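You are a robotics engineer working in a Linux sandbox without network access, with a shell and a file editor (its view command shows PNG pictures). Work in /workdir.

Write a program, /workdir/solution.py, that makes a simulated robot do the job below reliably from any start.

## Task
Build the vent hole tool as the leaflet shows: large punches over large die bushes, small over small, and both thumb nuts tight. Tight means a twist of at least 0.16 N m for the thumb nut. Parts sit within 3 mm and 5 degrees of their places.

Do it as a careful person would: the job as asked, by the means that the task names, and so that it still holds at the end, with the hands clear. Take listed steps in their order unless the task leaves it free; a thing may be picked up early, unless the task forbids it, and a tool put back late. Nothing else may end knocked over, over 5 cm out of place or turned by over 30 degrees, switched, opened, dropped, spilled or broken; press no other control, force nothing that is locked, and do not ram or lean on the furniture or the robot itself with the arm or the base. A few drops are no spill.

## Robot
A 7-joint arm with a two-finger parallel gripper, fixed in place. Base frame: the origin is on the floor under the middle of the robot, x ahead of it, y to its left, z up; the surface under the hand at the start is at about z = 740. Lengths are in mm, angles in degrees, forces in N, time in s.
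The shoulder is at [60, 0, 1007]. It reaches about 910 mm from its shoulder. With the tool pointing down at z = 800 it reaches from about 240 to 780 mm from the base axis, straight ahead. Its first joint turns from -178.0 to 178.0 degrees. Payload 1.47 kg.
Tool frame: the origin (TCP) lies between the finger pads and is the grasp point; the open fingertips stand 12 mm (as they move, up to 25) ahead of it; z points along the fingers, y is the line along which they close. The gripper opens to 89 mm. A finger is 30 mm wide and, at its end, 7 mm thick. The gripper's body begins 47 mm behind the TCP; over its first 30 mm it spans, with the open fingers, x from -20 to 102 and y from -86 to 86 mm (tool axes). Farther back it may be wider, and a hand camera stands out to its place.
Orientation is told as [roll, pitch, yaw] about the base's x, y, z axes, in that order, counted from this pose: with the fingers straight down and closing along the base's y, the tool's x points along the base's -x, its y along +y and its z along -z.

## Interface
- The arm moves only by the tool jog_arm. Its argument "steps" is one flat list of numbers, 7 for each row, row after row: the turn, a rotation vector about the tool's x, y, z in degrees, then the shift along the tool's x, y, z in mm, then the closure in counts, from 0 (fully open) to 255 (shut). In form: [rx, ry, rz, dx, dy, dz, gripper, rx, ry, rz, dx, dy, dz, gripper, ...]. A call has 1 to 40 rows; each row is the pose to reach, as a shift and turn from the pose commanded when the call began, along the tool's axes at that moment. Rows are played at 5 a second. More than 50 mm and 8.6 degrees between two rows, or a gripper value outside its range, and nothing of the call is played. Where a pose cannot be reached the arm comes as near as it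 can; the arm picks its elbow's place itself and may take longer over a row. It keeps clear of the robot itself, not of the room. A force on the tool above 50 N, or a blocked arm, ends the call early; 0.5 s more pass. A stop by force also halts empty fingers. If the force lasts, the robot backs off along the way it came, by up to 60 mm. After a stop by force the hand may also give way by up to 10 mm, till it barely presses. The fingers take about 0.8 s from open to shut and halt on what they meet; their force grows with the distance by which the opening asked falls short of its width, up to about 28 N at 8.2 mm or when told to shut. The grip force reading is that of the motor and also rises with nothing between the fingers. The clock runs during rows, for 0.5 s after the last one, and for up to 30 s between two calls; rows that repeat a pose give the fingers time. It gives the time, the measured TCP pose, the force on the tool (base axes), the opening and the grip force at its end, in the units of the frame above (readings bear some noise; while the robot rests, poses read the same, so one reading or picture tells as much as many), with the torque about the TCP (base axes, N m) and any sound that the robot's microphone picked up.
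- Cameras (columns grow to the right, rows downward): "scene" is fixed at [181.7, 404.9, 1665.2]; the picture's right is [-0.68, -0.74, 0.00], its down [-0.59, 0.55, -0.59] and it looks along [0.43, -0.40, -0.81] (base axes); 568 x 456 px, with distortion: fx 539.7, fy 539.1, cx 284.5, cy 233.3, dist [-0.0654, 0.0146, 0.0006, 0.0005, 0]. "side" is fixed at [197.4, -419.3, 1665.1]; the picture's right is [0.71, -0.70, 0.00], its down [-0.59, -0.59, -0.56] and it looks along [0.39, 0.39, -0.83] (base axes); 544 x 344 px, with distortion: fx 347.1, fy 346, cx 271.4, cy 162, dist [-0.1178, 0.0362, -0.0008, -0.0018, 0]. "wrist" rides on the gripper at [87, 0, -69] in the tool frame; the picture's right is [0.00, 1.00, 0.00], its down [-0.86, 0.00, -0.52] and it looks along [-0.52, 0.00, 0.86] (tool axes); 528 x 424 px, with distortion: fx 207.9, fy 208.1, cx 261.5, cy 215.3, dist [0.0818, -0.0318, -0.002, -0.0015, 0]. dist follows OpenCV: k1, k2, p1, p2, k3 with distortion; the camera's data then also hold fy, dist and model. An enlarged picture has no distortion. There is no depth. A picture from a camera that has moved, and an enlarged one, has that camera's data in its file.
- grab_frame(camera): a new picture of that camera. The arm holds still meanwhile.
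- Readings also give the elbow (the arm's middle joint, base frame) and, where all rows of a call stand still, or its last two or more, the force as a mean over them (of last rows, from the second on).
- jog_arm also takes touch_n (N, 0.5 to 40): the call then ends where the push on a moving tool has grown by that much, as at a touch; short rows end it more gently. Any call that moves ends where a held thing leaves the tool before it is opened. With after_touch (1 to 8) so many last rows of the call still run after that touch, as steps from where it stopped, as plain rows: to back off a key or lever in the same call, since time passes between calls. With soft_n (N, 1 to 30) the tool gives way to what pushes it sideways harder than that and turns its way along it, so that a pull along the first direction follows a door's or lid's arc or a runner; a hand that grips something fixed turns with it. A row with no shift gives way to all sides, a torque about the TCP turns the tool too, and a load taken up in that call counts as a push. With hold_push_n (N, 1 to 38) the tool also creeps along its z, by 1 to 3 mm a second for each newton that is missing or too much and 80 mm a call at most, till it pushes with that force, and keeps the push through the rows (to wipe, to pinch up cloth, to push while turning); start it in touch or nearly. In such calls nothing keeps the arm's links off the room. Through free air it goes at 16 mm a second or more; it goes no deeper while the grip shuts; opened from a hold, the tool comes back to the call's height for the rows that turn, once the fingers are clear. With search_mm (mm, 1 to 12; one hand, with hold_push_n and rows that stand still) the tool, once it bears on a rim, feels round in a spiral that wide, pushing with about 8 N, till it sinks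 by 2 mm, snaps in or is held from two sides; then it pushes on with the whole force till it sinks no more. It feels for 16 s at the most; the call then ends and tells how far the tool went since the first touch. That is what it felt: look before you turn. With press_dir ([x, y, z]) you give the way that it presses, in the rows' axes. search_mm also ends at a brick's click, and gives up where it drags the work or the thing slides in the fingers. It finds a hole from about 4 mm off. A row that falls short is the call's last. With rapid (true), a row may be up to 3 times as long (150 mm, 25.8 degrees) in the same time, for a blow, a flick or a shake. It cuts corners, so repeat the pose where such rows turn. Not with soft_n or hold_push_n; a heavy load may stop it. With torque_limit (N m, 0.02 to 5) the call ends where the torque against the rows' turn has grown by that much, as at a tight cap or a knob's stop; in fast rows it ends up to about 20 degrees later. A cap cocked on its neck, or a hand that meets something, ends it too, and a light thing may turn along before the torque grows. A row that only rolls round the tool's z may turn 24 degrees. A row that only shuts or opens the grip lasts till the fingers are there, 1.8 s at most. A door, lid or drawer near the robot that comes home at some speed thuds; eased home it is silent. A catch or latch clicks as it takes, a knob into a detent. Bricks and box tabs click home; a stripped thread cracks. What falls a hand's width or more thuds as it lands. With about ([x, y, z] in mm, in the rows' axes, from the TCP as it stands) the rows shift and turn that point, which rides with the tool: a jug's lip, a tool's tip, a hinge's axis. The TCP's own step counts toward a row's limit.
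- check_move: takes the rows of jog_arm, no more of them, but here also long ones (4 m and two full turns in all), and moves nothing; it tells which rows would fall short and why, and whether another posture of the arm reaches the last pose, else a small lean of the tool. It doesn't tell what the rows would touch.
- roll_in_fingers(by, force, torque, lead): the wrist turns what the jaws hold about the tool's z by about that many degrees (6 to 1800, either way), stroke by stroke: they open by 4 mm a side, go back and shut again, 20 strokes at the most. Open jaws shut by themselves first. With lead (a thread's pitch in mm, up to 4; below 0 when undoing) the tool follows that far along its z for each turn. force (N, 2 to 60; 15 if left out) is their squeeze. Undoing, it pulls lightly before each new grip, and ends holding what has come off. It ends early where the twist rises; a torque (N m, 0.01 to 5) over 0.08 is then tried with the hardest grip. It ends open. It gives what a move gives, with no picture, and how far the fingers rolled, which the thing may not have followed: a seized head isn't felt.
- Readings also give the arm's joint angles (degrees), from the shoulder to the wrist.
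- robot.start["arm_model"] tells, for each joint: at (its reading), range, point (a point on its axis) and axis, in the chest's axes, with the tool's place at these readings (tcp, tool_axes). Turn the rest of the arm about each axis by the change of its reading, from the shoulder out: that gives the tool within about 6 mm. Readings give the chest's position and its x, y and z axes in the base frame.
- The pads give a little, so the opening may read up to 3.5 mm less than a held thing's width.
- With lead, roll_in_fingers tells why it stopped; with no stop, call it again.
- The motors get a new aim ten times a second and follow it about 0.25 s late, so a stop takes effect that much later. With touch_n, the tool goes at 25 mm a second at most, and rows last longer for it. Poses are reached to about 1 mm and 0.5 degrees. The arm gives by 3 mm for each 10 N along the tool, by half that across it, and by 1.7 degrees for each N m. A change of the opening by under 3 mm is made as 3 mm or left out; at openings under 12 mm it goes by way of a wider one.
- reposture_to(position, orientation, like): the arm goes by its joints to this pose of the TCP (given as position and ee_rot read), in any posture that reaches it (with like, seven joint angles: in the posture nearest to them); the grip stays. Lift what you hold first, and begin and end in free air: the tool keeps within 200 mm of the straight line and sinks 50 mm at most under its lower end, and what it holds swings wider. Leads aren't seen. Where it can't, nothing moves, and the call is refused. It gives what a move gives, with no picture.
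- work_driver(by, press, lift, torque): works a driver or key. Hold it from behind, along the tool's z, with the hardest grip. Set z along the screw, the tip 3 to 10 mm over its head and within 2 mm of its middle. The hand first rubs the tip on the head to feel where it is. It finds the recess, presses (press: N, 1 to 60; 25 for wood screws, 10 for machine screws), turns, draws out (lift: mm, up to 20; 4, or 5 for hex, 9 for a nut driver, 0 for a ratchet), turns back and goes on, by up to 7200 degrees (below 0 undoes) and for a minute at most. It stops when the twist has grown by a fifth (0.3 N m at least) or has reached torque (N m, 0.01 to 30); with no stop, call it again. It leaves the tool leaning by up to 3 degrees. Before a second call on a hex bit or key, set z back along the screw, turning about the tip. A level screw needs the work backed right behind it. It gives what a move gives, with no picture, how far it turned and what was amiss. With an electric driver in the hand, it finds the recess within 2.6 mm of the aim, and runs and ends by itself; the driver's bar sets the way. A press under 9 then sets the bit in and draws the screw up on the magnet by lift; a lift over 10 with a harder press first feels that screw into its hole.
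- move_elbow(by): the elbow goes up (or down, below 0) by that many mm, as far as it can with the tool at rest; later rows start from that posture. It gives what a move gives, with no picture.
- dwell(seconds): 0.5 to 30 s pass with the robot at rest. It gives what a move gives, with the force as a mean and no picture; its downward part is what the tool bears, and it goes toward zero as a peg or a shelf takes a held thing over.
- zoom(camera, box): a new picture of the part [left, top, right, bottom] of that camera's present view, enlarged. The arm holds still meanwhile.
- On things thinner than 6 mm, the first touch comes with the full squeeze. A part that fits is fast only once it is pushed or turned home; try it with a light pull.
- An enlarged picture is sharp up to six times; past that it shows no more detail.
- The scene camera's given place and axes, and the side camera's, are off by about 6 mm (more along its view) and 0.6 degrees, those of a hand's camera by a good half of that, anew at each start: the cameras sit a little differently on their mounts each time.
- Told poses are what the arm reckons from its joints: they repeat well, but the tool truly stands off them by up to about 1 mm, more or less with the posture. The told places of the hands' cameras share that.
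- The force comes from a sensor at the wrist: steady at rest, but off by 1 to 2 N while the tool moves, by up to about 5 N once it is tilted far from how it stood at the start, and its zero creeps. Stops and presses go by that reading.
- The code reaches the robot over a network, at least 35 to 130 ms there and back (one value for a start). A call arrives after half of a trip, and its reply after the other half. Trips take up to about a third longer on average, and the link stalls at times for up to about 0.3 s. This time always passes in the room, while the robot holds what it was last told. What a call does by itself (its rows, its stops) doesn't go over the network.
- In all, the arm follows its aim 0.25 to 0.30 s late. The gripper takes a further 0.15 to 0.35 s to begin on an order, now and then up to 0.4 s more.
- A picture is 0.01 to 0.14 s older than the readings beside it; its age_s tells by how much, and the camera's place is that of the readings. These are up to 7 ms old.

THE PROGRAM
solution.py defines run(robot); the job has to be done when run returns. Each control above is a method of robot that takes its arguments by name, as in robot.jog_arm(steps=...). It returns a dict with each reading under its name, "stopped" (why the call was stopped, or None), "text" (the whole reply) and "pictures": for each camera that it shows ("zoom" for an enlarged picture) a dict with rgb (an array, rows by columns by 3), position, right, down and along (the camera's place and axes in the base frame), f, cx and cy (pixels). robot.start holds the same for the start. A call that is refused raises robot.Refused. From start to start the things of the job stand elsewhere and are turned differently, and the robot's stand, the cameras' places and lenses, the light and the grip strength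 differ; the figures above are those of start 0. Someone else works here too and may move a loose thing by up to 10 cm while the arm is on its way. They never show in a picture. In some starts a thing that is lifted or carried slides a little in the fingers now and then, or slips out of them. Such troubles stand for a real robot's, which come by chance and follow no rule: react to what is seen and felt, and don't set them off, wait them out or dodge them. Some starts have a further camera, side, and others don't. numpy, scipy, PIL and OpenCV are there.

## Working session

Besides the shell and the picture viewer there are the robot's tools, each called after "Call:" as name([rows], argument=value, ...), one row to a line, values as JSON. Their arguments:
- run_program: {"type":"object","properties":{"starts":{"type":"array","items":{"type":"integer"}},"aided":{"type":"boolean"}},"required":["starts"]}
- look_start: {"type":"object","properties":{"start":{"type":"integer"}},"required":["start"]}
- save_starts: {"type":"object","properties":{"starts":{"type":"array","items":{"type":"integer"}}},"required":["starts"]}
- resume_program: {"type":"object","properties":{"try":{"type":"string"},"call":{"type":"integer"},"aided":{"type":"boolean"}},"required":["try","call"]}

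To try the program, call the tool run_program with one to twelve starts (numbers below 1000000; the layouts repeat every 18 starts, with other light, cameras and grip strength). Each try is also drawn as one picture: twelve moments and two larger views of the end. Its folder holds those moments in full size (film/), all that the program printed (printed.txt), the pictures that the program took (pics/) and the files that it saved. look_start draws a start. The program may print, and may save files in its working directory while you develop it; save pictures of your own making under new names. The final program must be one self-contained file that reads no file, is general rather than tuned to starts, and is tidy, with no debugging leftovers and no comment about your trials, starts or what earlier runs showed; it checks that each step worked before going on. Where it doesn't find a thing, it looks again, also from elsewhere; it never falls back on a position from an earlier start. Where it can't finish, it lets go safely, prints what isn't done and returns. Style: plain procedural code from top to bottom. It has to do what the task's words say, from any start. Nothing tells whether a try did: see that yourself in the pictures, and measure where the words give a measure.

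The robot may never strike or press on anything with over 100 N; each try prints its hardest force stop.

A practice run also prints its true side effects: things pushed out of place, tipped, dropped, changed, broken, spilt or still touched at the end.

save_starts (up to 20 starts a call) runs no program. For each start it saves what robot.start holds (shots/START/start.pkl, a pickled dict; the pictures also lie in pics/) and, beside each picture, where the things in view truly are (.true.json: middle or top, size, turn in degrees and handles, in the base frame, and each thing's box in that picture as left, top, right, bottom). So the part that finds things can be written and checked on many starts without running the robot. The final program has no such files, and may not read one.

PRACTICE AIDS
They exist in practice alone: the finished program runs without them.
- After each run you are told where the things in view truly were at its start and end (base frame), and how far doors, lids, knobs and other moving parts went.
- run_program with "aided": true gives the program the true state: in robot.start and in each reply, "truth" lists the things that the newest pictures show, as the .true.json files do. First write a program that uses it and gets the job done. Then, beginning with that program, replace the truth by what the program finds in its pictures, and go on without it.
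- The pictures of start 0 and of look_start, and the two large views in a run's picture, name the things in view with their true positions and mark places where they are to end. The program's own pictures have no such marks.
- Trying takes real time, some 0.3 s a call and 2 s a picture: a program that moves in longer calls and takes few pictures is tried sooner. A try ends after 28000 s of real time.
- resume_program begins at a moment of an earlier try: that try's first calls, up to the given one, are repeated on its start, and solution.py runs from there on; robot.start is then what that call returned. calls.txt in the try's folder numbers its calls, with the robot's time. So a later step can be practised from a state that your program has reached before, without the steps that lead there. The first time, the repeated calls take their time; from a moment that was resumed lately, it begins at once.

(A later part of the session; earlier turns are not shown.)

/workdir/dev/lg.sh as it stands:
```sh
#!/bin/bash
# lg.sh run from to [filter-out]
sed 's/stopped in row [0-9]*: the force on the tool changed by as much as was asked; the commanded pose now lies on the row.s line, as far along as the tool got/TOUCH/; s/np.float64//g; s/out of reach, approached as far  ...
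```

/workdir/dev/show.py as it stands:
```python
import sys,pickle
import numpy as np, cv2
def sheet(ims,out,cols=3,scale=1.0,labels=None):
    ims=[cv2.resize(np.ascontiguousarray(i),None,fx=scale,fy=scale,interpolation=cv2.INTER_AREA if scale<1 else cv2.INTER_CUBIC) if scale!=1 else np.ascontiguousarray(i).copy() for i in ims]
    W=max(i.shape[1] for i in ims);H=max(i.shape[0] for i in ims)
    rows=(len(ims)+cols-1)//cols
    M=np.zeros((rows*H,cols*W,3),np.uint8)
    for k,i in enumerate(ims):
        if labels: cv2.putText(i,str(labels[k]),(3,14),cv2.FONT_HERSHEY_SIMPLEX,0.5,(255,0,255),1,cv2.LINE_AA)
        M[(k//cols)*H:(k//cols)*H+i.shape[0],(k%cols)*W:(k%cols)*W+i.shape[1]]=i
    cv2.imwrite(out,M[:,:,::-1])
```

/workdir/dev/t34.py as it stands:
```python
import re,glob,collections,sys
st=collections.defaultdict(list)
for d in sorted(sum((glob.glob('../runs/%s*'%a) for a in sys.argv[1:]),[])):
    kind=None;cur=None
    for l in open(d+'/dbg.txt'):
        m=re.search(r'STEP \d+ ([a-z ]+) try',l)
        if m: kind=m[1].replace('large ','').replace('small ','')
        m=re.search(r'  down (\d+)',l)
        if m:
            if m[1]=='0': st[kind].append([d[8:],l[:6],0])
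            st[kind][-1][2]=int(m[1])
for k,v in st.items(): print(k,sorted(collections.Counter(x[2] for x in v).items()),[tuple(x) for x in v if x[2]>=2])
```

```bash
cd /workdir; for s in 63 66 70; do echo == $s; grep -n "INJECT\|FALL" runs/027_start$s/dbg.txt; tail -3 runs/027_start$s/printed.txt; done
```

```text
== 63
59: 179.2 INJECT brass spacer 7/12 [557.4 115.3 892.2]
60: 179.2  FALL [557.4 115.3 892.2]
121: 376.4 INJECT punch guide 13/18 [559.9 199.8 887.5]
122: 376.4  FALL [559.9 199.8 887.5]
153: 470.9 INJECT large spring sleeve 9/17 [561.2 183.6 865.1]
154: 470.9  FALL [561.2 183.6 865.1]
253: 833.2 INJECT striker bar 5/17 [577.6 334.  905.1]
254: 833.2  FALL [577.6 334.  905.1]
Not done: striker bar, buffer ring, buffer ring, thumb nut, thumb nut
mem 332 built 15 surveys 9 t 1286.0
== 66
105: 521.4 INJECT brass spacer 2/10 [553.6 103.8 884.2]
106: 521.4  FALL [553.6 103.8 884.2]
129: 599.1 INJECT punch guide 8/19 [582.2  95.7 904.7]
130: 599.1  FALL [582.2  95.7 904.7]
237: 916.5 INJECT small punch 14/19 [559.6  17.  875.9]
238: 916.5  FALL [559.6  17.  875.9]
275:1102.8 INJECT small spring sleeve 0/22 [434.7 -12.7 861.8]
276:1102.8  FALL [434.7 -12.7 861.8]
350:1358.5 INJECT striker bar 8/20 [596.5 113.3 905.2]
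351:1358.5  FALL [596.5 113.3 905.2]
371:1516.5  FALL [650.4 101.8 803.5]
420:1882.4  FALL [652.5 113.  802.4]
Not done: striker bar, buffer ring, buffer ring, thumb nut, thumb nut
mem 341 built 15 surveys 10 t 1885.3
== 70
76: 278.4  FALL [561.4 342.4 904.7]
88: 324.7 INJECT brass spacer 13/20 [606.4 -83.4 904.7]
89: 324.7  FALL [606.4 -83.4 904.7]
117: 467.6  FALL [622.2 -84.3 883. ]
177: 666.9 INJECT punch guide 8/18 [620.8  57.5 904.7]
178: 666.9  FALL [620.8  57.5 904.7]
267:1008.0 INJECT small punch 12/19 [609.9 -49.4 905.3]
268:1008.0  FALL [609.9 -49.4 905.3]
323:1236.7 INJECT large punch 6/21 [ 626.8 -150.8  949.8]
324:1236.7  FALL [ 626.8 -150.8  949.8]
374:1539.5  FALL [828.7 -38.3 802.6]
387:1593.1  FALL [828.1 -37.8 803.3]
400:1646.5  FALL [828.7 -37.4 802.7]
413:1699.9  FALL [828.2 -38.  803.1]
426:1754.8  FALL [828.1 -39.  802.4]
Not done: small punch, large punch, striker bar, buffer ring, buffer ring, thumb nut, thumb nut
mem 345 built 13 surveys 12 t 1757.0
```

```bash
cd /workdir; W=260 dev/lg.sh 027_start63 830 1100 "leaflet \[\|stock" | head -50; ls runs/027_start63 runs/027_start63/film
```

```text
 833.2 INJECT striker bar 5/17 [577.6 334.  905.1]
 833.2  FALL [577.6 334.  905.1]
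 833.2 STEP 15 striker bar try 3 call 560
 849.4 oblong rack [(670, -90, 90, 0.89), (670, -90, 270, 0.6), (670, -134, 90, 0.32), (670, -136, 270, 0.49), (670, -42, 90, 0.33), (670, -44, 270, 0.54)]
 849.4 oblong striker bar [(622, 392, 139, 0.18)]
 856.5  seated -45.0 [7.93 1.69 0.  ] s0.21
 860.0  seated 45.0 [ 4.77 -2.96  0.  ] s0.36
 870.2 anyhow 36 []
 897.4  upright [-110.2, 20.3, 131.4, 140.5, -35.4, 23.1, 26.0]
 904.8 anyhow 36 []
 930.1 anyhow 36 []
 930.1 STEP 15 striker bar try 4 call 611
 965.4 oblong rack [(670, -90, 90, 0.9), (670, -90, 270, 0.58), (670, -134, 90, 0.32), (670, -136, 270, 0.53), (670, -42, 90, 0.31), (670, -44, 270, 0.51)]
 965.4 oblong striker bar [(830, 92, 270, 0.34)]
 971.6  seated -45.0 [8.26 3.17 0.  ] s0.19
 975.2  seated 45.0 [ 4.74 -2.93  0.  ] s0.36
 985.5 anyhow 36 []
1011.9  upright [-109.7, 20.4, 131.1, 140.2, -35.2, 23.7, 25.8]
1019.4 anyhow 36 []
1045.0 anyhow 36 []
1045.0 STEP 15 striker bar try 5 call 660
1079.9 oblong rack [(670, -90, 90, 0.87), (670, -90, 270, 0.58), (670, -134, 90, 0.31), (670, -136, 270, 0.5), (670, -42, 90, 0.32), (670, -44, 270, 0.56)]
1079.9 oblong striker bar []
1085.7  seated -45.0 [8.07 1.61 0.  ] s0.21
1089.3  seated 45.0 [ 4.74 -3.09  0.  ] s0.37
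1099.5 anyhow 36 []
runs/027_start63:
calls.txt
dbg.txt
film
film.png
log.pkl
pics
printed.txt
solution.py
state0037.pkl
state0055.pkl
state0074.pkl
state0092.pkl
state0111.pkl
state0123.pkl
state0153.pkl
state0173.pkl
state0175.pkl
state0202.pkl
state0217.pkl
state0236.pkl
state0253.pkl
state0266.pkl
state0294.pkl
state0311.pkl
state0330.pkl
state0343.pkl
state0385.pkl
state0409.pkl
state0428.pkl
state0447.pkl
state0465.pkl
state0483.pkl
state0502.pkl
state0521.pkl
state0539.pkl
state0548.pkl
state0560.pkl
state0611.pkl
state0660.pkl
state0709.pkl

runs/027_start63/film:
00_0s.png
01_55s.png
02_97s.png
03_136s.png
04_197s.png
05_295s.png
06_410s.png
07_566s.png
08_776s.png
09_922s.png
10_1092s.png
11_1286s.png
```

```bash
cd /workdir; W=220 dev/lg.sh 027_start66 1355 1900 "leaflet \[\|stock" | head -90
```

```text
1358.5 INJECT striker bar 8/20 [596.5 113.3 905.2]
1358.5  FALL [596.5 113.3 905.2]
1358.5 STEP 15 striker bar try 3 call 820
1369.4  upright [-20.9, -15.8, 78.6, 109.8, 21.4, 53.6, -14.6]
1381.0 oblong rack [(670, -288, 90, 0.88), (670, -288, 270, 0.56), (670, -332, 90, 0.33), (670, -334, 270, 0.52), (670, -245, 90, 0.28), (670, -242, 270, 0.5)]
1381.0 oblong striker bar [(623, 87, 99, 0.86), (623, 87, 279, 0.86), (634, 90, 107, 0.29), (604, 86, 267, 0.37)]
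1381.0 seek buffer ring [' 722.7,637.9,740.0 y0.0 s0.41']
1397.0  look buffer ring 722.7,637.9,740.0 y0.0 s0.41 -> buffer ring 721.2,650.0,740.0 y0.0 s0.18 ['buffer ring 721.2,650.0,740.0 y0.0 s0.18']
1408.7 anyhow 60 []
1426.7 anyhow 60 []
1442.4 anyhow 60 ['buffer ring 670.1,-220.2,756.8 y-71.9 P9 s0.41', 'buffer ring 670.0,-312.0,756.0 y51.0 P13 s0.36']
1456.1  look buffer ring 670.1,-220.2,756.8 y-71.9 P9 s0.41 -> small punch 667.9,-220.4,722.8 y-4.0 s0.51 ['buffer ring 668.1,-220.3,752.2 y13.7 P16 s0.38']
1473.7  look buffer ring 670.0,-312.0,756.0 y51.0 P13 s0.36 -> buffer ring 668.4,-312.0,752.2 y6.8 P17 s0.37 ['small punch 665.7,-315.1,735.2 y34.6 P24 s0.29']
1491.2 anyhow 60 []
1491.2 STEP 15 striker bar try 4 call 887
1498.8  look striker bar 622.6,87.0,740.0 y279.0 s0.86 -> striker bar 622.4,86.5,740.0 y278.9 s0.77 ['striker bar 622.4,86.5,740.0 y458.9 s0.77']
1498.8  no grasp
1498.8  slide striker bar 622.4,86.5,740.0 y278.9 s0.77 [622.39  86.46 774.2 ] 150.0 0.0 [0.87 0.5  0.  ]
1512.0   pressed [ 0.91 -0.26  6.2 ] [-2.1, -0.2, 4.4]
1514.6   slid [28.21 15.04  5.5 ] [-2.3, -0.7, 3.2]
1516.5  FALL [650.4 101.8 803.5]
1516.5 STEP 15 striker bar try 5 call 895
1530.3  upright [-129.8, -12.9, 76.9, 110.1, 17.7, 52.7, -12.2]
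1541.6 oblong rack [(670, -288, 90, 0.89), (670, -288, 270, 0.54), (670, -332, 90, 0.34), (670, -334, 270, 0.54), (670, -245, 90, 0.31), (670, -242, 270, 0.55)]
1541.6 oblong striker bar [(630, 91, 94, 0.85), (630, 91, 274, 0.85), (615, 91, 264, 0.41), (645, 93, 105, 0.28)]
1541.6 seek buffer ring []
1562.4 anyhow 60 []
1578.7  upright [-107.6, -33.3, 99.6, 116.1, 30.0, 56.8, 45.8]
1581.8 anyhow 60 []
1597.5 anyhow 60 ['buffer ring 670.3,-219.7,756.1 y-79.9 P10 s0.40', 'buffer ring 670.3,-311.8,755.3 y43.5 P15 s0.36']
1611.5  look buffer ring 670.3,-219.7,756.1 y-79.9 P10 s0.40 -> small punch 671.2,-216.8,723.9 y-108.9 P10 s0.50 ['buffer ring 668.3,-218.9,751.4 y-31.0 P17 s0.40']
1630.2  look buffer ring 670.3,-311.8,755.3 y43.5 P15 s0.36 -> buffer ring 669.0,-311.0,752.1 y-38.2 P13 s0.37 ['small punch 667.1,-313.2,732.0 y27.6 P17 s0.35']
1630.2 STEP 15 striker bar try 6 call 957
1641.8  look striker bar 629.7,91.0,740.0 y94.0 s0.85 -> striker bar 629.6,90.3,740.0 y93.9 s0.77 ['striker bar 629.6,90.3,740.0 y273.9 s0.77']
1647.8  grasp room 1.7 cost 9.0 turn -95 tilt 30 slide -13 z 3.0 False
1647.8  hover [ 1.18 -4.95  0.  ] yaw 0.3 s0.66
1647.8 STEP 15 striker bar try 7 call 962
1658.0  upright [60.6, -27.6, -83.4, 106.0, -36.4, 59.4, 24.2]
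1669.6 oblong rack [(670, -288, 90, 0.9), (670, -289, 270, 0.6), (670, -332, 90, 0.34), (670, -334, 270, 0.52), (670, -245, 90, 0.32), (670, -242, 270, 0.53)]
1669.6 oblong striker bar [(630, 90, 94, 0.85), (630, 90, 274, 0.85), (614, 91, 263, 0.37), (646, 93, 105, 0.25)]
1669.6 seek buffer ring []
1693.2 anyhow 60 []
1710.1  upright [-109.2, -28.2, 103.1, 116.9, 24.3, 54.4, 49.8]
1713.1 anyhow 60 []
1729.3 anyhow 60 ['buffer ring 670.1,-312.2,754.3 y62.1 P18 s0.36']
1743.5  look buffer ring 670.1,-312.2,754.3 y62.1 P18 s0.36 -> small punch 667.6,-314.5,724.8 y45.6 P12 s0.50 ['buffer ring 669.6,-310.2,752.3 y-71.4 P15 s0.36']
1743.5 STEP 15 striker bar try 8 call 1017
1755.2  look striker bar 629.7,90.0,740.0 y93.9 s0.85 -> striker bar 629.8,90.4,740.0 y93.8 s0.76 ['striker bar 629.8,90.4,740.0 y273.8 s0.76']
1761.2  grasp room 2.0 cost 9.0 turn -95 tilt 30 slide -13 z 3.0 False
1761.2  hover [-0.04 -4.67  0.  ] yaw 0.1 s0.65
1761.2 STEP 15 striker bar try 9 call 1022
1779.4 oblong rack [(670, -288, 90, 0.9), (670, -288, 270, 0.55), (670, -332, 90, 0.33), (670, -334, 270, 0.53), (670, -240, 90, 0.32), (670, -242, 270, 0.53)]
1779.4 oblong striker bar [(630, 90, 94, 0.86), (630, 90, 274, 0.86), (614, 91, 264, 0.36), (646, 93, 105, 0.25)]
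1779.4 seek buffer ring []
1799.0  upright [122.6, -16.9, -116.2, 131.0, -52.7, 13.0, 39.9]
1806.7 anyhow 60 []
1823.5  upright [-113.0, -22.4, 108.7, 117.2, 16.6, 52.4, 55.3]
1826.5 anyhow 60 []
1842.3 anyhow 60 ['buffer ring 670.2,-312.0,755.2 y47.7 P15 s0.36']
1856.6  look buffer ring 670.2,-312.0,755.2 y47.7 P15 s0.36 -> buffer ring 668.9,-310.0,751.5 y-51.2 P20 s0.41 ['small punch 667.0,-313.9,733.3 y33.6 P19 s0.33']
1856.6 STEP 15 striker bar try 10 call 1077
1868.1  look striker bar 629.8,90.4,740.0 y274.1 s0.86 -> striker bar 629.6,90.7,740.0 y453.8 s0.77 ['striker bar 629.6,90.7,740.0 y273.8 s0.77']
1868.1  no grasp
1868.1  slide striker bar 629.6,90.7,740.0 y453.8 s0.77 [629.59  90.66 774.2 ] 0.0 0.0 [0.71 0.71 0.  ]
1877.8   pressed [ 0.61 -0.36  5.5 ] [-2.5, 0.2, 4.4]
1880.4   slid [23.11 22.04  4.7 ] [-2.0, -1.4, 3.8]
1882.4  FALL [652.5 113.  802.4]
```

```bash
cd /workdir; W=220 dev/lg.sh 027_start70 1005 1660 "leaflet \[\|stock\|oblong" | head -150
```

```text
1008.0 INJECT small punch 12/19 [609.9 -49.4 905.3]
1008.0  FALL [609.9 -49.4 905.3]
1008.0 STEP 11 small punch try 2 call 634
1031.1  seated -45.0 [ 1.95 -3.09  0.  ] s0.10
1034.6  seated 45.0 [2.08 4.02 0.  ] s0.18
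1038.1  seated -45.0 [0.11 0.45 0.  ] s0.78
1039.1  seated -45.0 [ 0.25 -1.17  0.  ] s0.82
1040.0  seated -45.0 [ 0.14 -0.23  0.  ] s0.84
1040.0 seek small spring sleeve [' 716.0,620.0,740.0 y0.0 P90 s0.34']
1053.7  look small spring sleeve 716.0,620.0,740.0 y0.0 P90 s0.34 -> small spring sleeve 719.5,631.0,740.0 y0.0 P90 s0.35 []
1053.7 seek small punch [' 830.0,-44.5,740.0 y72.0 P84 s0.54', ' 858.5,-209.5,740.0 y168.0 P84 s0.35', ' 750.5,-368.5,740.0 y264.0 P84 s0.35', ' 243.5,-203.5,740.0 y96.0 P84 s0.38']
1061.9  look small punch 830.0,-44.5,740.0 y72.0 P84 s0.54 -> small punch 831.5,-44.0,740.0 y76.0 P84 s0.61 ['large punch 831.5,-44.0,740.0 y76.0 P84 s0.47']
1074.3 anyhow 60 ['small spring sleeve 621.8,-61.7,787.6 y122.0 P90 s0.79']
1092.5  look small spring sleeve 621.8,-61.7,787.6 y122.0 P90 s0.79 -> small spring sleeve 622.6,-62.6,788.9 y-57.9 P90 s0.71 []
1092.5 STEP 7 small spring sleeve try 2 call 686
1102.6  upright [-65.2, 45.3, 78.7, 95.5, -39.3, 71.3, -42.4]
1111.9  look small spring sleeve 622.6,-62.6,788.9 y-57.9 P90 s0.71 -> small spring sleeve 622.1,-62.4,787.8 y-57.6 P90 s0.81 []
1119.1  grasp room 6.0 cost 10.4 turn 38 tilt 0 slide -8 z 54.8 False
1123.1  taken gap 22.0 force 28.0 err [0.57 0.51 0.03]
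1127.6  held [-0.72] s0.87 [-1.6  -4.06] s0.87 gap 22.0 force 27.4
1131.3  set down small spring sleeve 701.5,-67.4,740.0 y-96.0 P90 s0.00 [ 0.53  0.14 -0.21] tilt 0
1134.9 STEP 7 small spring sleeve try 3 call 708
1137.7  look small spring sleeve 701.5,-67.4,740.0 y-96.0 P90 s1.00 -> small spring sleeve 702.5,-67.4,740.0 y84.0 P90 s0.72 []
1142.7  grasp room 6.0 cost 0.0 turn -92 tilt 55 slide -16 z 1.7 False
1147.0  taken gap 16.0 force 27.8 err [0.26 0.18 0.27]
1156.2  held [-0.94] s0.71 [-1.29 -1.58] s0.76 gap 16.0 force 27.9
1160.7  set down small spring sleeve 710.0,-114.6,740.0 y260.0 s0.00 [0.3  0.03 0.25] tilt -35
1164.3 STEP 7 small spring sleeve try 4 call 724
1169.0  look small spring sleeve 710.0,-114.6,740.0 y260.0 s1.00 -> small spring sleeve 710.0,-115.4,740.0 y260.0 s0.96 []
1171.7  grasp room 6.0 cost 0.0 turn 0 tilt 0 slide 0 z 8.0 True
1171.7  hover [ 0.32 -0.33  0.  ] yaw 0.0 s0.76
1176.2  taken gap 15.2 force 28.1 err [0.1  0.06 0.19]
1176.2    in hand [-0.07] s0.64
1183.5  held [-0.02] s0.51 [-0.02 -0.61] s0.52 gap 15.2 force 27.5
1185.2   lined up [-0.2  -0.19  3.2 ] yaw 0 0.0 j3 12
1187.2   down 0 [0.8  0.15 0.2 ] [-2.0, 0.1, 5.7]
1191.3  seated None [0.57 0.16 0.  ] s0.72
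1191.3 STEP 11 small punch try 3 call 743
1196.3  look small punch 431.1,-114.8,740.0 y0.0 s0.82 -> small punch 431.0,-115.0,740.0 y0.0 s0.95 ['large punch 428.4,-116.4,740.0 y0.0 s0.31']
1199.1  grasp room 6.0 cost 0.0 turn 0 tilt 0 slide 0 z 32.5 True
1199.1  hover [0.37 0.12 0.  ] yaw 0.0 s0.73
1203.2  taken gap 13.5 force 28.0 err [-0.13 -0.03 -0.13]
1203.2    in hand [0.17] s0.74
1207.9  held [-0.] s0.72 [-0. -0.] s0.72 gap 13.5 force 27.7
1209.6   lined up [-0.97  0.26  2.8 ] yaw -38 0.0 j3 33
1215.5   down 0 [0.29 0.04 0.  ] [-0.9, -0.6, 0.9]
1219.4  seated None [ 0.21 -0.14  0.  ] s0.90
1219.4 STEP 12 large punch try 1 call 761
1223.5  look large punch 645.0,-286.6,740.0 y0.0 s0.76 -> large punch 645.0,-286.7,740.0 y0.0 s0.87 ['small punch 647.0,-286.2,740.0 y0.0 s0.39']
1226.6  grasp room 6.0 cost 0.0 turn 0 tilt 0 slide 0 z 32.5 True
1226.6  hover [ 0.56 -0.18  0.  ] yaw 0.0 s0.77
1230.7  taken gap 17.5 force 28.2 err [-0.48  0.21 -0.29]
1230.7    in hand [0.36] s0.73
1236.7 INJECT large punch 6/21 [ 626.8 -150.8  949.8]
1236.7  FALL [ 626.8 -150.8  949.8]
1236.7 STEP 12 large punch try 2 call 774
1258.9  seated -45.0 [-0.13  0.62  0.  ] s0.80
1259.9  seated -45.0 [ 0.28 -0.73  0.  ] s0.84
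1261.6  seated -45.0 [0.05 0.4  0.  ] s0.83
1261.6 seek large punch [' 608.0,-247.0,740.0 y216.0 P84 s0.59', ' 830.0,-43.0,740.0 y72.0 P84 s0.44', ' 855.5,-208.0,740.0 y168.0 P84 s0.38', ' 912.5,209.0,740.0 y180.0 P84 s0.34']
1274.3  look large punch 608.0,-247.0,740.0 y216.0 P84 s0.59 -> small punch 609.5,-248.0,740.0 y220.0 P84 s0.74 ['large punch 609.0,-247.0,740.0 y220.0 P84 s0.71']
1279.1  look large punch 830.0,-43.0,740.0 y72.0 P84 s0.44 -> small punch 831.0,-43.5,740.0 y76.0 P84 s0.62 ['large punch 831.5,-44.0,740.0 y76.0 P84 s0.49']
1283.0  look large punch 855.5,-208.0,740.0 y168.0 P84 s0.38 -> large punch 862.5,-205.0,740.0 y172.0 P84 s0.37 ['small die bush 852.5,-203.5,740.0 y176.0 P90 s0.42']
1288.0  look large punch 912.5,209.0,740.0 y180.0 P84 s0.34 -> small die bush 913.0,204.5,740.0 y0.0 P90 s0.28 ['small die bush 897.5,204.0,740.0 y0.0 P90 s0.26']
1294.3  look large punch 242.0,198.5,740.0 y264.0 P84 s0.34 -> large punch 233.5,204.0,740.0 y92.0 P84 s0.28 ['large die bush 229.5,200.5,740.0 y0.0 P90 s0.28']
1309.0 anyhow 60 ['large punch 609.0,-243.1,741.9 y-147.7 P63 s0.39', 'large punch 610.2,-99.0,781.2 y-0.9 P84 s0.38']
1339.4  look large punch 609.0,-243.1,741.9 y-147.7 P63 s0.39 -> small punch 610.1,-247.8,744.0 y-139.1 P92 s0.40 ['large punch 608.0,-243.2,739.5 y-155.4 P64 s0.22']
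1356.4  look large punch 610.2,-99.0,781.2 y-0.9 P84 s0.38 -> large punch 609.1,-98.4,771.6 y3.2 P109 s0.37 ['small die bush 609.0,-96.6,777.3 y179.7 P78 s0.30']
1381.5 anyhow 60 []
1407.5 anyhow 60 []
1431.9 anyhow 60 []
1431.9 STEP 12 large punch try 3 call 852
1450.3  look large punch 794.3,-78.7,740.0 y0.0 s0.63 -> large punch 795.1,-79.1,740.0 y0.0 s0.95 ['small punch 797.1,-78.8,740.0 y0.0 s0.39']
1453.7  grasp room 6.0 cost 6.9 turn 0 tilt 12 slide 0 z 27.0 False
1453.7  hover [ 0.4 -0.1  0. ] yaw 0.0 s0.60
1458.2  taken gap 17.5 force 27.7 err [0.18 0.43 0.66]
1458.2    in hand [0.2] s0.52
1461.6  held [0.16] s0.46 [0.17 0.07] s0.47 gap 17.5 force 28.3
1465.3  set down large punch 716.4,-69.0,740.0 y174.0 s0.00 [0.52 0.34 0.1 ] tilt 12
1468.9 STEP 12 large punch try 4 call 869
1471.3  look large punch 716.4,-69.0,740.0 y174.0 s1.00 -> large punch 716.4,-69.2,740.0 y174.0 s0.95 ['small punch 719.0,-69.0,740.0 y174.0 s0.45']
1474.2  grasp room 6.0 cost 0.0 turn 0 tilt 0 slide 0 z 32.5 True
1474.2  hover [-0.01 -0.14  0.  ] yaw 0.0 s0.59
1478.6  taken gap 17.5 force 27.9 err [-0.03  0.08 -0.39]
1478.6    in hand [0.12] s0.68
1483.1  held [-1.33] s0.91 [-1.33  0.02] s0.91 gap 17.5 force 27.7
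1483.1  SLID [-1.33]
1484.2  held [-0.01] s0.90 [-0.01  0.02] s0.90 gap 17.5 force 28.9
1485.9   lined up [-0.06  0.38  3.17] yaw -150 0.0 j3 37
1491.9   down 0 [ 0.59 -0.03 -0.03] [-0.8, -0.8, 0.7]
1495.7  seated None [0.67 0.05 0.  ] s0.80
1495.7 STEP 13 small punch try 1 call 890
1499.5  look small punch 609.5,-248.0,740.0 y220.0 P84 s0.74 -> small punch 610.0,-247.5,740.0 y220.0 P84 s0.74 ['large punch 609.0,-246.5,740.0 y220.0 P84 s0.71']
1505.7  grasp room 6.0 cost 0.0 turn 66 tilt 55 slide -16 z 1.7 False
1510.1  taken gap 17.5 force 27.6 err [-0.01  0.42  0.23]
1516.1  held [0.21] s0.50 [0.21 3.03] s0.58 gap 17.5 force 28.1
1520.0  set down large punch 574.6,-207.9,740.0 y158.0 s0.00 [ 0.55  0.3  -1.04] tilt -29
1523.6 STEP 13 small punch try 2 call 906
1527.3  look small punch 831.0,-43.5,740.0 y76.0 P84 s0.62 -> small punch 831.5,-44.0,740.0 y76.0 P84 s0.60 ['large punch 832.0,-44.0,740.0 y76.0 P84 s0.47']
1527.3  no grasp
1527.3  slide small punch 831.5,-44.0,740.0 y76.0 P84 s0.60 [828.42 -38.67 782.97] 300.0 45.0 [-1.  0.  0.]
1539.5  FALL [828.7 -38.3 802.6]
1539.5 STEP 13 small punch try 3 call 913
1562.9  seated -45.0 [ 0.15 -0.5   0.  ] s0.83
1563.8  seated -45.0 [-0.13  0.17  0.  ] s0.83
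1563.8 seek small punch [' 830.0,-43.0,740.0 y72.0 P84 s0.55', ' 705.5,627.5,740.0 y12.0 P84 s0.38', ' 846.5,413.0,740.0 y48.0 P84 s0.35', ' 242.0,-190.0,740.0 y264.0 P84 s0.38']
1577.0  look small punch 830.0,-43.0,740.0 y72.0 P84 s0.55 -> small punch 831.0,-44.0,740.0 y76.0 P84 s0.60 ['large punch 831.5,-44.0,740.0 y76.0 P84 s0.47']
1577.0 STEP 13 small punch try 4 call 944
1580.4  look small punch 831.0,-44.0,740.0 y76.0 P84 s0.60 -> small punch 831.5,-43.5,740.0 y76.0 P84 s0.61 ['large punch 832.0,-44.0,740.0 y76.0 P84 s0.47']
1580.4  no grasp
1580.4  slide small punch 831.5,-43.5,740.0 y76.0 P84 s0.61 [828.42 -38.17 782.97] 300.0 45.0 [-1.  0.  0.]
1593.1  FALL [828.1 -37.8 803.3]
1593.1 STEP 13 small punch try 5 call 950
1616.2  seated -45.0 [0.26 0.01 0.  ] s0.84
1617.1  seated -45.0 [-0.11  0.51  0.  ] s0.83
1617.1 seek small punch [' 830.0,-44.5,740.0 y72.0 P84 s0.57', ' 273.5,324.5,740.0 y264.0 P84 s0.41', ' 242.0,-199.0,740.0 y96.0 P84 s0.40', ' 257.0,308.0,740.0 y180.0 P84 s0.37']
1630.2  look small punch 830.0,-44.5,740.0 y72.0 P84 s0.57 -> small punch 831.5,-43.5,740.0 y76.0 P84 s0.61 ['large punch 832.0,-44.0,740.0 y76.0 P84 s0.47']
1630.2 STEP 13 small punch try 6 call 981
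1633.6  look small punch 831.5,-43.5,740.0 y76.0 P84 s0.61 -> small punch 831.5,-43.5,740.0 y76.0 P84 s0.61 ['large punch 832.0,-44.0,740.0 y76.0 P84 s0.48']
1633.6  no grasp
1633.6  slide small punch 831.5,-43.5,740.0 y76.0 P84 s0.61 [828.42 -38.17 782.97] 300.0 45.0 [-1.  0.  0.]
1646.5  FALL [828.7 -37.4 802.7]
1646.5 STEP 13 small punch try 7 call 987
```

```bash
cd /workdir/dev; cat lv.py; python3 lv.py 027_start63:862,866,870 3 1.0; cp pics/a.png pics/a63.png; python3 lv.py 027_start66:1498.8,1641.8,1647.8 3 1.0; cp pics/a.png pics/a66.png; python3 lv.py 027_start70:1527.3,1061.9 2 1.0; cp pics/a.png pics/a70.png
```

```text
import sys,pickle,numpy as np,cv2
from show import sheet
def load(run):
    f=open(f'/workdir/runs/{run}/log.pkl','rb'); L=[]
    while True:
        try: o=pickle.load(f)
        except Exception: break
        L+=o if isinstance(o,list) else [o]
    for l in L:
        if l['rgb'].ndim<3: l['rgb']=cv2.imdecode(l['rgb'],1)
    return L
def bright(im,g=0.7): return (255*(im/255)**g).astype(np.uint8)
def at(L,t): return min(L,key=lambda l:abs(l['time']-t))
if __name__=='__main__':
    # lv.py run:t1,t2 run:t ... [cols] [scale]
    ims=[];lab=[];o=[]
    for a in sys.argv[1:]:
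        if ':' not in a: o.append(float(a)); continue
        r,ts=a.split(':');L=load(r)
        for t in ts.split(','):
            l=at(L,float(t));ims.append(bright(l['rgb']));lab.append('%s %.0f %s'%(r[4:],l['time'],l['tag']))
    sheet(ims,'/workdir/pics/a.png',int(o[0]) if o else 4,o[1] if len(o)>1 else 0.75,lab)cp: cannot stat 'pics/a.png': No such file or directory
cp: cannot stat 'pics/a.png': No such file or directory
cp: cannot stat 'pics/a.png': No such file or directory
```

```bash
cd /workdir/dev; python3 lv.py 027_start63:863,866,870 027_start66:1498.8,1641.8,1647.8 027_start70:1527.3,1061.9 4 0.75
```

```text
(no output)
```

View /workdir/pics/a.png

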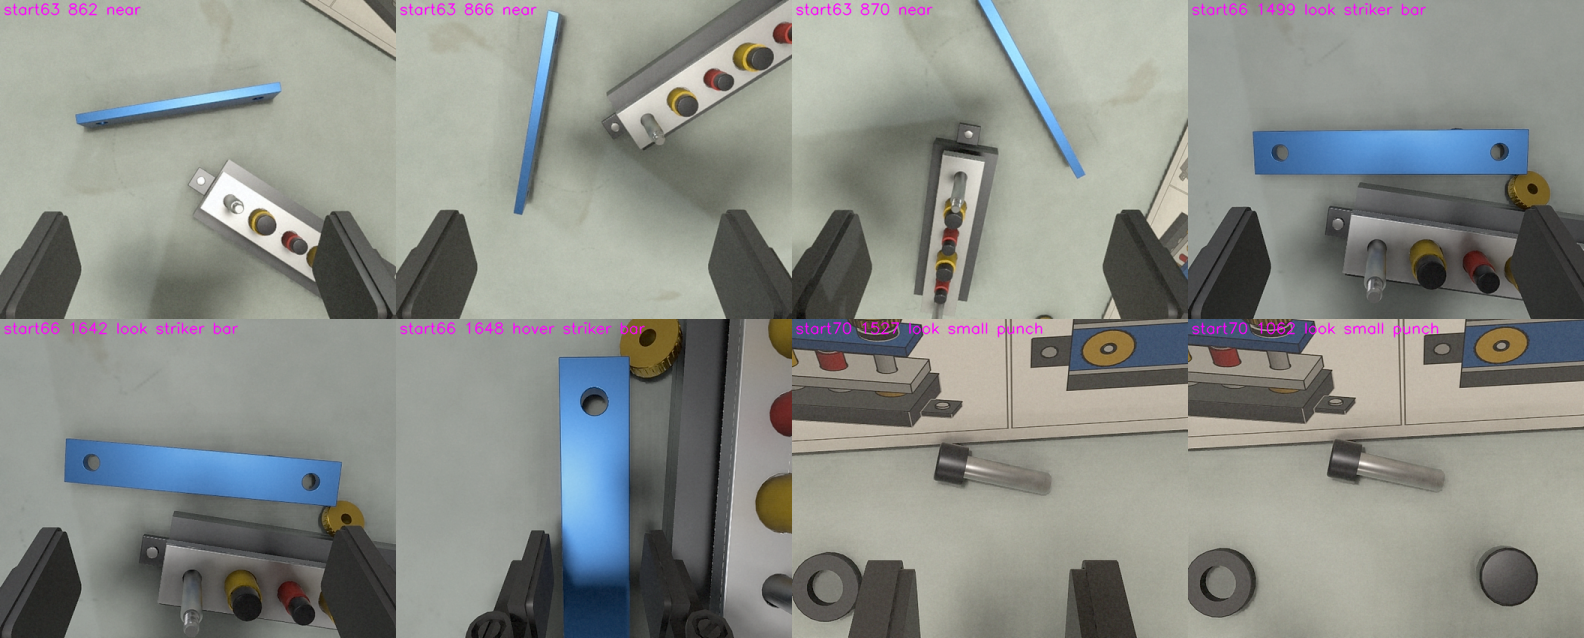

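```bash
cd /workdir/dev; python3 t34.py 027 | tail -25; cd ..; grep -c "travel short" runs/027_*/dbg.txt | tr '\n' ' '; grep -h "blocked\|refused\|EXC\|Traceback" runs/027_*/dbg.txt | cut -c1-200 | head; grep -H "travel short" runs/027_*/dbg.txt | awk '{print $1,$2,$5,$6}' | sort -k3 -n -r | head -8; grep -H "stop:" runs/027_*/dbg.txt | cut -c1-150 | head -30
```

```text
die bush [(0, 47)] []
brass spacer [(0, 24)] []
punch guide [(0, 11)] []
spring sleeve [(0, 51)] []
punch [(0, 46)] []
striker bar [(0, 8)] []
buffer ring [(0, 18)] []
thumb nut [(0, 17), (1, 1)] []
runs/027_start60/dbg.txt:0 runs/027_start61/dbg.txt:0 runs/027_start62/dbg.txt:0 runs/027_start63/dbg.txt:0 runs/027_start64/dbg.txt:0 runs/027_start65/dbg.txt:0 runs/027_start66/dbg.txt:0 runs/027_start67/dbg.txt:0 runs/027_start68/dbg.txt:0 runs/027_start69/dbg.txt:0 runs/027_start70/dbg.txt:0 runs/027_start71/dbg.txt:0  522.0    refused  67, in call
 525.7    refused  67, in call
 529.2    refused  67, in call
runs/027_start64/dbg.txt: 126.9    stop: stopped in row 16: the held thing left the tool; the commanded pose is now the measured one [-96.65 169.26  9
runs/027_start64/dbg.txt:1001.7    stop: stopped in row 5: the held thing left the tool; the commanded pose is now the measured one [-0.23  0.06  0.  
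runs/027_start65/dbg.txt: 675.2    stop: stopped in row 9: the held thing left the tool; the commanded pose is now the measured one [-46.95  61.85  32
runs/027_start67/dbg.txt: 809.9    stop: stopped in row 2: the held thing left the tool; the commanded pose is now the measured one [  0.1   -0.31 -20
runs/027_start69/dbg.txt: 431.4    stop: stopped in row 5: the held thing left the tool; the commanded pose is now the measured one [-131.85  198.32  
runs/027_start69/dbg.txt: 919.9    stop: stopped in row 1: the held thing left the tool; the commanded pose is now the measured one [-0.58  0.07 -0.25
runs/027_start70/dbg.txt: 278.4    stop: stopped in row 7: the held thing left the tool; the commanded pose is now the measured one [-48.3  426.21  13
runs/027_start70/dbg.txt: 467.6    stop: stopped in row 5: the held thing left the tool; the commanded pose is now the measured one [12.41 -0.48 -9.1 
runs/027_start71/dbg.txt: 519.7    stop: out of reach [-17.97  14.91   1.97] [0.7, 0.3, 0.6] [171.2, -18.0, -176.5, 122.8, -174.7, -26.9, 165.7]
runs/027_start71/dbg.txt: 521.1    stop: out of reach [ -0.6  -1.3 -57.2] [-0.1, 0.5, 0.2] [169.0, -8.2, -174.3, 118.1, -175.6, -41.0, 166.9]
runs/027_start71/dbg.txt: 522.0    stop: out of reach [-100.31    2.65 -164.2 ] [0.5, 0.1, 0.4] [168.7, -7.7, -174.1, 117.3, -175.7, -41.8, 167.5]
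runs/027_start71/dbg.txt: 523.1    stop: out of reach [-15.87  10.31 101.07] [0.5, 0.3, 0.0] [168.5, -9.5, -174.3, 116.0, -175.6, -43.0, 169.4]
runs/027_start71/dbg.txt: 524.0    stop: out of reach [-47.78  49.18  98.27] [0.2, 0.4, 0.2] [168.3, -10.6, -174.4, 115.1, -175.6, -43.8, 170.1]
runs/027_start71/dbg.txt: 524.9    stop: out of reach [ -0.9  -1.1 -50.5] [0.3, 0.1, 0.0] [167.6, -9.7, -174.1, 115.1, -175.2, -44.3, 168.9]
runs/027_start71/dbg.txt: 525.7    stop: out of reach [ -96.59    3.12 -156.7 ] [0.5, 0.1, 0.0] [167.6, -9.3, -173.9, 114.1, -175.9, -45.1, 169.6]
runs/027_start71/dbg.txt: 526.6    stop: out of reach [-43.38  44.08 108.67] [0.3, 0.1, 0.0] [167.2, -10.5, -174.0, 113.4, -175.7, -45.4, 170.1]
runs/027_start71/dbg.txt: 527.6    stop: out of reach [-42.88  41.88 106.07] [0.7, 0.5, 0.1] [167.1, -11.6, -174.1, 112.4, -175.7, -46.2, 170.9]
runs/027_start71/dbg.txt: 528.4    stop: out of reach [ -0.1  -0.1 -48.2] [0.7, 0.3, 0.3] [167.0, -11.6, -174.1, 112.4, -175.7, -46.3, 170.8]
runs/027_start71/dbg.txt: 529.2    stop: out of reach [ -90.4     5.63 -154.8 ] [0.4, 0.5, 0.0] [166.5, -11.2, -173.8, 111.4, -175.6, -47.0, 170.6]
runs/027_start71/dbg.txt: 530.1    stop: out of reach [-38.88  37.98 111.77] [0.3, 0.2, -0.2] [166.1, -12.0, -173.8, 111.0, -175.4, -47.3, 170.8]
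runs/027_start71/dbg.txt: 533.5    stop: out of reach [  0.    0.  -35.1] [0.3, 0.2, 0.0] [166.1, -12.0, -173.8, 111.0, -175.4, -47.3, 170.8]
runs/027_start71/dbg.txt: 534.4    stop: out of reach [ -0.7  -0.6 -31.7] [0.2, 0.3, 0.1] [165.8, -11.0, -173.4, 110.3, -175.8, -48.8, 171.0]
runs/027_start71/dbg.txt: 535.2    stop: out of reach [ -85.94    5.78 -138.4 ] [0.2, 0.4, 0.1] [165.6, -10.5, -173.1, 109.4, -176.1, -49.2, 171.3]
runs/027_start71/dbg.txt: 740.9    stop: stopped in row 4: the held thing left the tool; the commanded pose is now the measured one [114.95 -23.14  14
```

```bash
cd /workdir; grep "STEP\|INJECT\|FALL\|no grasp\|missed\|slide\|touched" runs/027_start64/dbg.txt | cut -c1-110 | awk '!/try 1 /' | head -80
```

```text
  61.2  grasp room 6.0 cost 0.0 turn 0 tilt 0 slide 0 z 14.0 True
  88.1  grasp room 6.0 cost 2.5 turn -22 tilt 0 slide -6 z 14.0 True
 116.5  grasp room 6.0 cost 0.0 turn 0 tilt 0 slide 0 z 14.0 True
 126.9  FALL [462.8 385.7 905. ]
 126.9 STEP 2 small die bush try 2 call 85
 145.8 STEP 2 small die bush try 3 call 111
 164.1  grasp room 6.0 cost 0.0 turn 0 tilt 0 slide 0 z 14.0 True
 164.1 STEP 2 small die bush try 4 call 116
 181.2 STEP 2 small die bush try 5 call 141
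 200.5  grasp room 6.0 cost 0.0 turn 0 tilt 0 slide 0 z 14.0 True
 231.7  grasp room 6.0 cost 7.9 turn 0 tilt 24 slide 0 z 8.0 False
 248.8 STEP 3 large die bush try 2 call 176
 254.4  grasp room 6.0 cost 0.0 turn 0 tilt 0 slide 0 z 14.0 True
 288.0  grasp room 6.0 cost 0.0 turn 0 tilt 0 slide 0 z 6.0 True
 316.7  grasp room 6.0 cost 0.0 turn 0 tilt 0 slide 0 z 6.0 True
 344.5  grasp room 6.0 cost 1.2 turn 42 tilt 0 slide 0 z 2.5 True
 374.0  grasp room 6.0 cost 0.0 turn 0 tilt 0 slide 0 z 8.0 True
 401.0  grasp room 6.0 cost 0.0 turn 0 tilt 0 slide 0 z 8.0 True
 411.4 INJECT large spring sleeve 5/26 [ 528.3 -130.6  905.3]
 411.4  FALL [ 528.3 -130.6  905.3]
 411.4 STEP 8 large spring sleeve try 2 call 281
 516.8 STEP 8 large spring sleeve try 3 call 343
 542.3  no grasp
 542.3  slide buffer ring 527.8,117.1,745.7 y-179.9 P76 s0.59 [518.75 117.1  795.11] 0.0 0.0 [-1.  0.  0.]
 566.2  FALL [519.  117.4 815.7]
 566.2 STEP 8 large spring sleeve try 4 call 353
 591.5 STEP 8 large spring sleeve try 5 call 380
 604.7  grasp room 6.0 cost 0.0 turn 0 tilt 0 slide 0 z 8.0 True
 633.8  grasp room 6.0 cost 0.3 turn 45 tilt 0 slide 0 z 8.0 True
 643.6 INJECT small spring sleeve 1/20 [555.2  39.6 901.8]
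 643.6  FALL [555.2  39.6 901.8]
 643.6 STEP 9 small spring sleeve try 2 call 411
 681.1 STEP 9 small spring sleeve try 3 call 443
 687.7  grasp room 6.0 cost 9.8 turn 52 tilt 0 slide 8 z 5.0 False
 704.4 STEP 9 small spring sleeve try 4 call 458
 713.4  grasp room 6.0 cost 1.0 turn -91 tilt -34 slide 16 z 1.7 False
 736.1 STEP 9 small spring sleeve try 5 call 476
 749.1  grasp room 6.0 cost 0.0 turn 0 tilt 0 slide 0 z 8.0 True
 777.0  grasp room 6.0 cost 0.0 turn 0 tilt 0 slide 0 z 8.0 True
 803.8  grasp room 6.0 cost 0.0 turn 0 tilt 0 slide 0 z 32.5 True
 834.5  grasp room 6.0 cost 0.0 turn 0 tilt 0 slide 0 z 32.5 True
 844.8 INJECT large punch 6/22 [555.   82.2 949.8]
 844.8  FALL [555.   82.2 949.8]
 844.8 STEP 12 large punch try 2 call 546
 884.9 STEP 12 large punch try 3 call 580
 893.7  grasp room 6.0 cost 0.0 turn 0 tilt 0 slide 0 z 32.5 True
 924.0  grasp room 6.0 cost 0.0 turn 0 tilt 0 slide 0 z 32.5 True
 960.0  grasp room 6.0 cost 10.4 turn -136 tilt 0 slide 0 z 1.7 False
 979.8 STEP 14 large punch try 2 call 632
 995.5  grasp room 6.0 cost 1.0 turn -4 tilt -34 slide 16 z 1.7 False
1001.7  FALL [515.6   0.  801. ]
1001.7 STEP 14 large punch try 3 call 643
1039.3 STEP 14 large punch try 4 call 673
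1052.7  grasp room 6.0 cost 6.0 turn -158 tilt 0 slide 0 z 1.7 False
1075.2 STEP 14 large punch try 5 call 690
1078.4 STEP 14 large punch try 6 call 693
1115.5 STEP 14 large punch try 7 call 722
1129.3  grasp room 6.0 cost 1.0 turn 152 tilt -34 slide 16 z 1.7 False
1151.3 STEP 14 large punch try 8 call 739
1164.8  grasp room 6.0 cost 0.0 turn 0 tilt 0 slide 0 z 32.5 True
1196.4  grasp room 6.0 cost 9.0 turn 33 tilt 30 slide -13 z 3.0 False
1212.2 STEP 15 striker bar try 2 call 777
1217.8  grasp room 6.0 cost 0.0 turn -0 tilt 0 slide 0 z 2.0 True
1230.6 INJECT striker bar hover [559.4 199.3 887. ]
1230.6  FALL [559.4 199.3 887. ]
1230.6 STEP 15 striker bar try 3 call 790
1267.7  grasp room 6.0 cost 0.0 turn 0 tilt 0 slide 0 z 2.0 True
1272.1  missed, gap 19.4
1275.7 STEP 16 buffer ring try 2 call 829
1293.1 STEP 16 buffer ring try 3 call 854
1308.3  grasp room 6.0 cost 0.0 turn 0 tilt 0 slide 0 z 2.0 True
1337.0  grasp room 2.5 cost 3.3 turn 157 tilt 0 slide -6 z 2.0 True
1365.6  grasp room 6.0 cost 0.0 turn 0 tilt 0 slide 0 z 3.0 True
1375.1 INJECT thumb nut 0/10 [647.8 166.3 851.8]
1375.1  FALL [647.8 166.3 851.8]
1375.1 STEP 18 thumb nut try 2 call 906
1394.1 STEP 18 thumb nut try 3 call 932
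1409.3  grasp room 6.0 cost 0.4 turn 61 tilt 55 slide -16 z 1.7 False
1427.5 STEP 18 thumb nut try 4 call 947
1438.8  grasp room 6.0 cost 0.0 turn 0 tilt 0 slide 0 z 3.0 True
```

```bash
cd /workdir; W=260 dev/lg.sh 027_start71 480 580 | head -70; W=200 dev/lg.sh 027_start64 160 166;  W=200 dev/lg.sh 027_start64 1262 1312
```

```text
 483.6  taken gap 21.2 force 23.4 err [ 0.18 -0.16  0.22]
 483.6    in hand [-0.16] s0.73
 490.0  held [0.02] s0.73 [ 0.04 -0.15] s0.73 gap 21.2 force 23.2
 491.8   lined up [0.13 0.02 3.3 ] yaw -22 0.0 j3 4
 494.1   down 0 [ 0.33  0.22 -0.2 ] [0.3, 0.1, 0.6]
 497.8  seated None [0.42 0.27 0.  ] s0.78
 497.8 STEP 9 small spring sleeve try 1 call 337
 502.8  look small spring sleeve 449.8,13.6,740.0 y62.0 P90 s1.00 -> small spring sleeve 450.3,14.6,740.0 y64.0 P90 s0.69 []
 510.4  grasp room 6.0 cost 0.0 turn 64 tilt 55 slide -16 z 1.7 False
 514.9  taken gap 16.0 force 22.5 err [0.2  0.03 0.07]
 519.7    stop: out of reach [-17.97  14.91   1.97] [0.7, 0.3, 0.6] [171.2, -18.0, -176.5, 122.8, -174.7, -26.9, 165.7]
 521.1    stop: out of reach [ -0.6  -1.3 -57.2] [-0.1, 0.5, 0.2] [169.0, -8.2, -174.3, 118.1, -175.6, -41.0, 166.9]
 522.0    stop: out of reach [-100.31    2.65 -164.2 ] [0.5, 0.1, 0.4] [168.7, -7.7, -174.1, 117.3, -175.7, -41.8, 167.5]
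 522.0    refused  67, in call
           ~~~~~~~~~~~~^^
Refused: it found no way there; nothing moved

 522.0  upright [106.0, -49.8, -140.2, 124.1, -140.3, -38.1, 38.2]
 523.1    stop: out of reach [-15.87  10.31 101.07] [0.5, 0.3, 0.0] [168.5, -9.5, -174.3, 116.0, -175.6, -43.0, 169.4]
 524.0    stop: out of reach [-47.78  49.18  98.27] [0.2, 0.4, 0.2] [168.3, -10.6, -174.4, 115.1, -175.6, -43.8, 170.1]
 524.9    stop: out of reach [ -0.9  -1.1 -50.5] [0.3, 0.1, 0.0] [167.6, -9.7, -174.1, 115.1, -175.2, -44.3, 168.9]
 525.7    stop: out of reach [ -96.59    3.12 -156.7 ] [0.5, 0.1, 0.0] [167.6, -9.3, -173.9, 114.1, -175.9, -45.1, 169.6]
 525.7    refused  67, in call
           ~~~~~~~~~~~~^^
Refused: it found no way there; nothing moved

 525.7  upright [168.5, -9.5, -174.3, 116.0, -175.6, -43.0, 169.4]
 526.6    stop: out of reach [-43.38  44.08 108.67] [0.3, 0.1, 0.0] [167.2, -10.5, -174.0, 113.4, -175.7, -45.4, 170.1]
 527.6    stop: out of reach [-42.88  41.88 106.07] [0.7, 0.5, 0.1] [167.1, -11.6, -174.1, 112.4, -175.7, -46.2, 170.9]
 528.4    stop: out of reach [ -0.1  -0.1 -48.2] [0.7, 0.3, 0.3] [167.0, -11.6, -174.1, 112.4, -175.7, -46.3, 170.8]
 529.2    stop: out of reach [ -90.4     5.63 -154.8 ] [0.4, 0.5, 0.0] [166.5, -11.2, -173.8, 111.4, -175.6, -47.0, 170.6]
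 529.2    refused  67, in call
           ~~~~~~~~~~~~^^
Refused: it found no way there; nothing moved

 529.2  upright [167.2, -10.5, -174.0, 113.4, -175.7, -45.4, 170.1]
 530.1    stop: out of reach [-38.88  37.98 111.77] [0.3, 0.2, -0.2] [166.1, -12.0, -173.8, 111.0, -175.4, -47.3, 170.8]
 531.9    sound: None n about the tool's z of: [0.0, -340.0] | chest position: [0.2, -0.1, 1006.9] | chest axes: [[1.0, 0.0, 0.0], [0.0, 1.0, 0.0], [0.0, 0.0, 1.0]] | heard: thud
 533.5    stop: out of reach [  0.    0.  -35.1] [0.3, 0.2, 0.0] [166.1, -12.0, -173.8, 111.0, -175.4, -47.3, 170.8]
 533.5  FALL [468.2 -35.3 906.4]
 533.5 STEP 9 small spring sleeve try 2 call 364
 534.4    stop: out of reach [ -0.7  -0.6 -31.7] [0.2, 0.3, 0.1] [165.8, -11.0, -173.4, 110.3, -175.8, -48.8, 171.0]
 535.2    stop: out of reach [ -85.94    5.78 -138.4 ] [0.2, 0.4, 0.1] [165.6, -10.5, -173.1, 109.4, -176.1, -49.2, 171.3]
 540.3  upright [166.1, -12.0, -173.8, 111.0, -175.4, -47.3, 170.8]
 562.3  seated -45.0 [-0.39  0.36  0.  ] s0.81
 563.3  seated -45.0 [0.34 0.43 0.  ] s0.86
 563.3 seek small spring sleeve [' 498.5,81.5,740.0 y72.0 P90 s0.47']
 574.1  look small spring sleeve 498.5,81.5,740.0 y72.0 P90 s0.47 -> small spring sleeve 494.0,83.5,740.0 y64.0 P90 s0.71 []
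 574.1 STEP 9 small spring sleeve try 3 call 398
 575.4  look small spring sleeve 494.0,83.5,740.0 y64.0 P90 s0.71 -> small spring sleeve 494.5,84.0,740.0 y64.0 P90 s0.72 []
 160.1  look small die bush 443.5,419.4,740.0 y0.0 s0.78 -> small die bush 443.3,419.3,740.0 y0.0 s0.81 ['small punch 444.1,420.3,740.0 y0.0 s0.72']
 164.1  grasp room 6.0 cost 0.0 turn 0 tilt 0 slide 0 z 14.0 True
 164.1  hover [ 4.13 -3.42  0.  ] yaw 0.0 s0.01
 164.1 STEP 2 small die bush try 4 call 116
1263.8  look buffer ring 493.8,-76.5,740.0 y0.0 s0.78 -> buffer ring 494.2,-76.7,740.0 y0.0 s0.91 ['large die bush 495.5,-76.8,740.0 y0.0 s0.78']
1267.7  grasp room 6.0 cost 0.0 turn 0 tilt 0 slide 0 z 2.0 True
1267.7  hover [ 0.1  -0.21  0.  ] yaw 0.0 s0.72
1272.1  missed, gap 19.4
1275.7 STEP 16 buffer ring try 2 call 829
1293.1 STEP 16 buffer ring try 3 call 854
1304.5  look buffer ring 493.8,-76.4,740.0 y0.0 s0.75 -> buffer ring 494.1,-76.7,740.0 y0.0 s0.90 ['large die bush 495.4,-76.8,740.0 y0.0 s0.78']
1308.3  grasp room 6.0 cost 0.0 turn 0 tilt 0 slide 0 z 2.0 True
1308.3  hover [-0.37 -0.07  0.  ] yaw 0.0 s0.71
```

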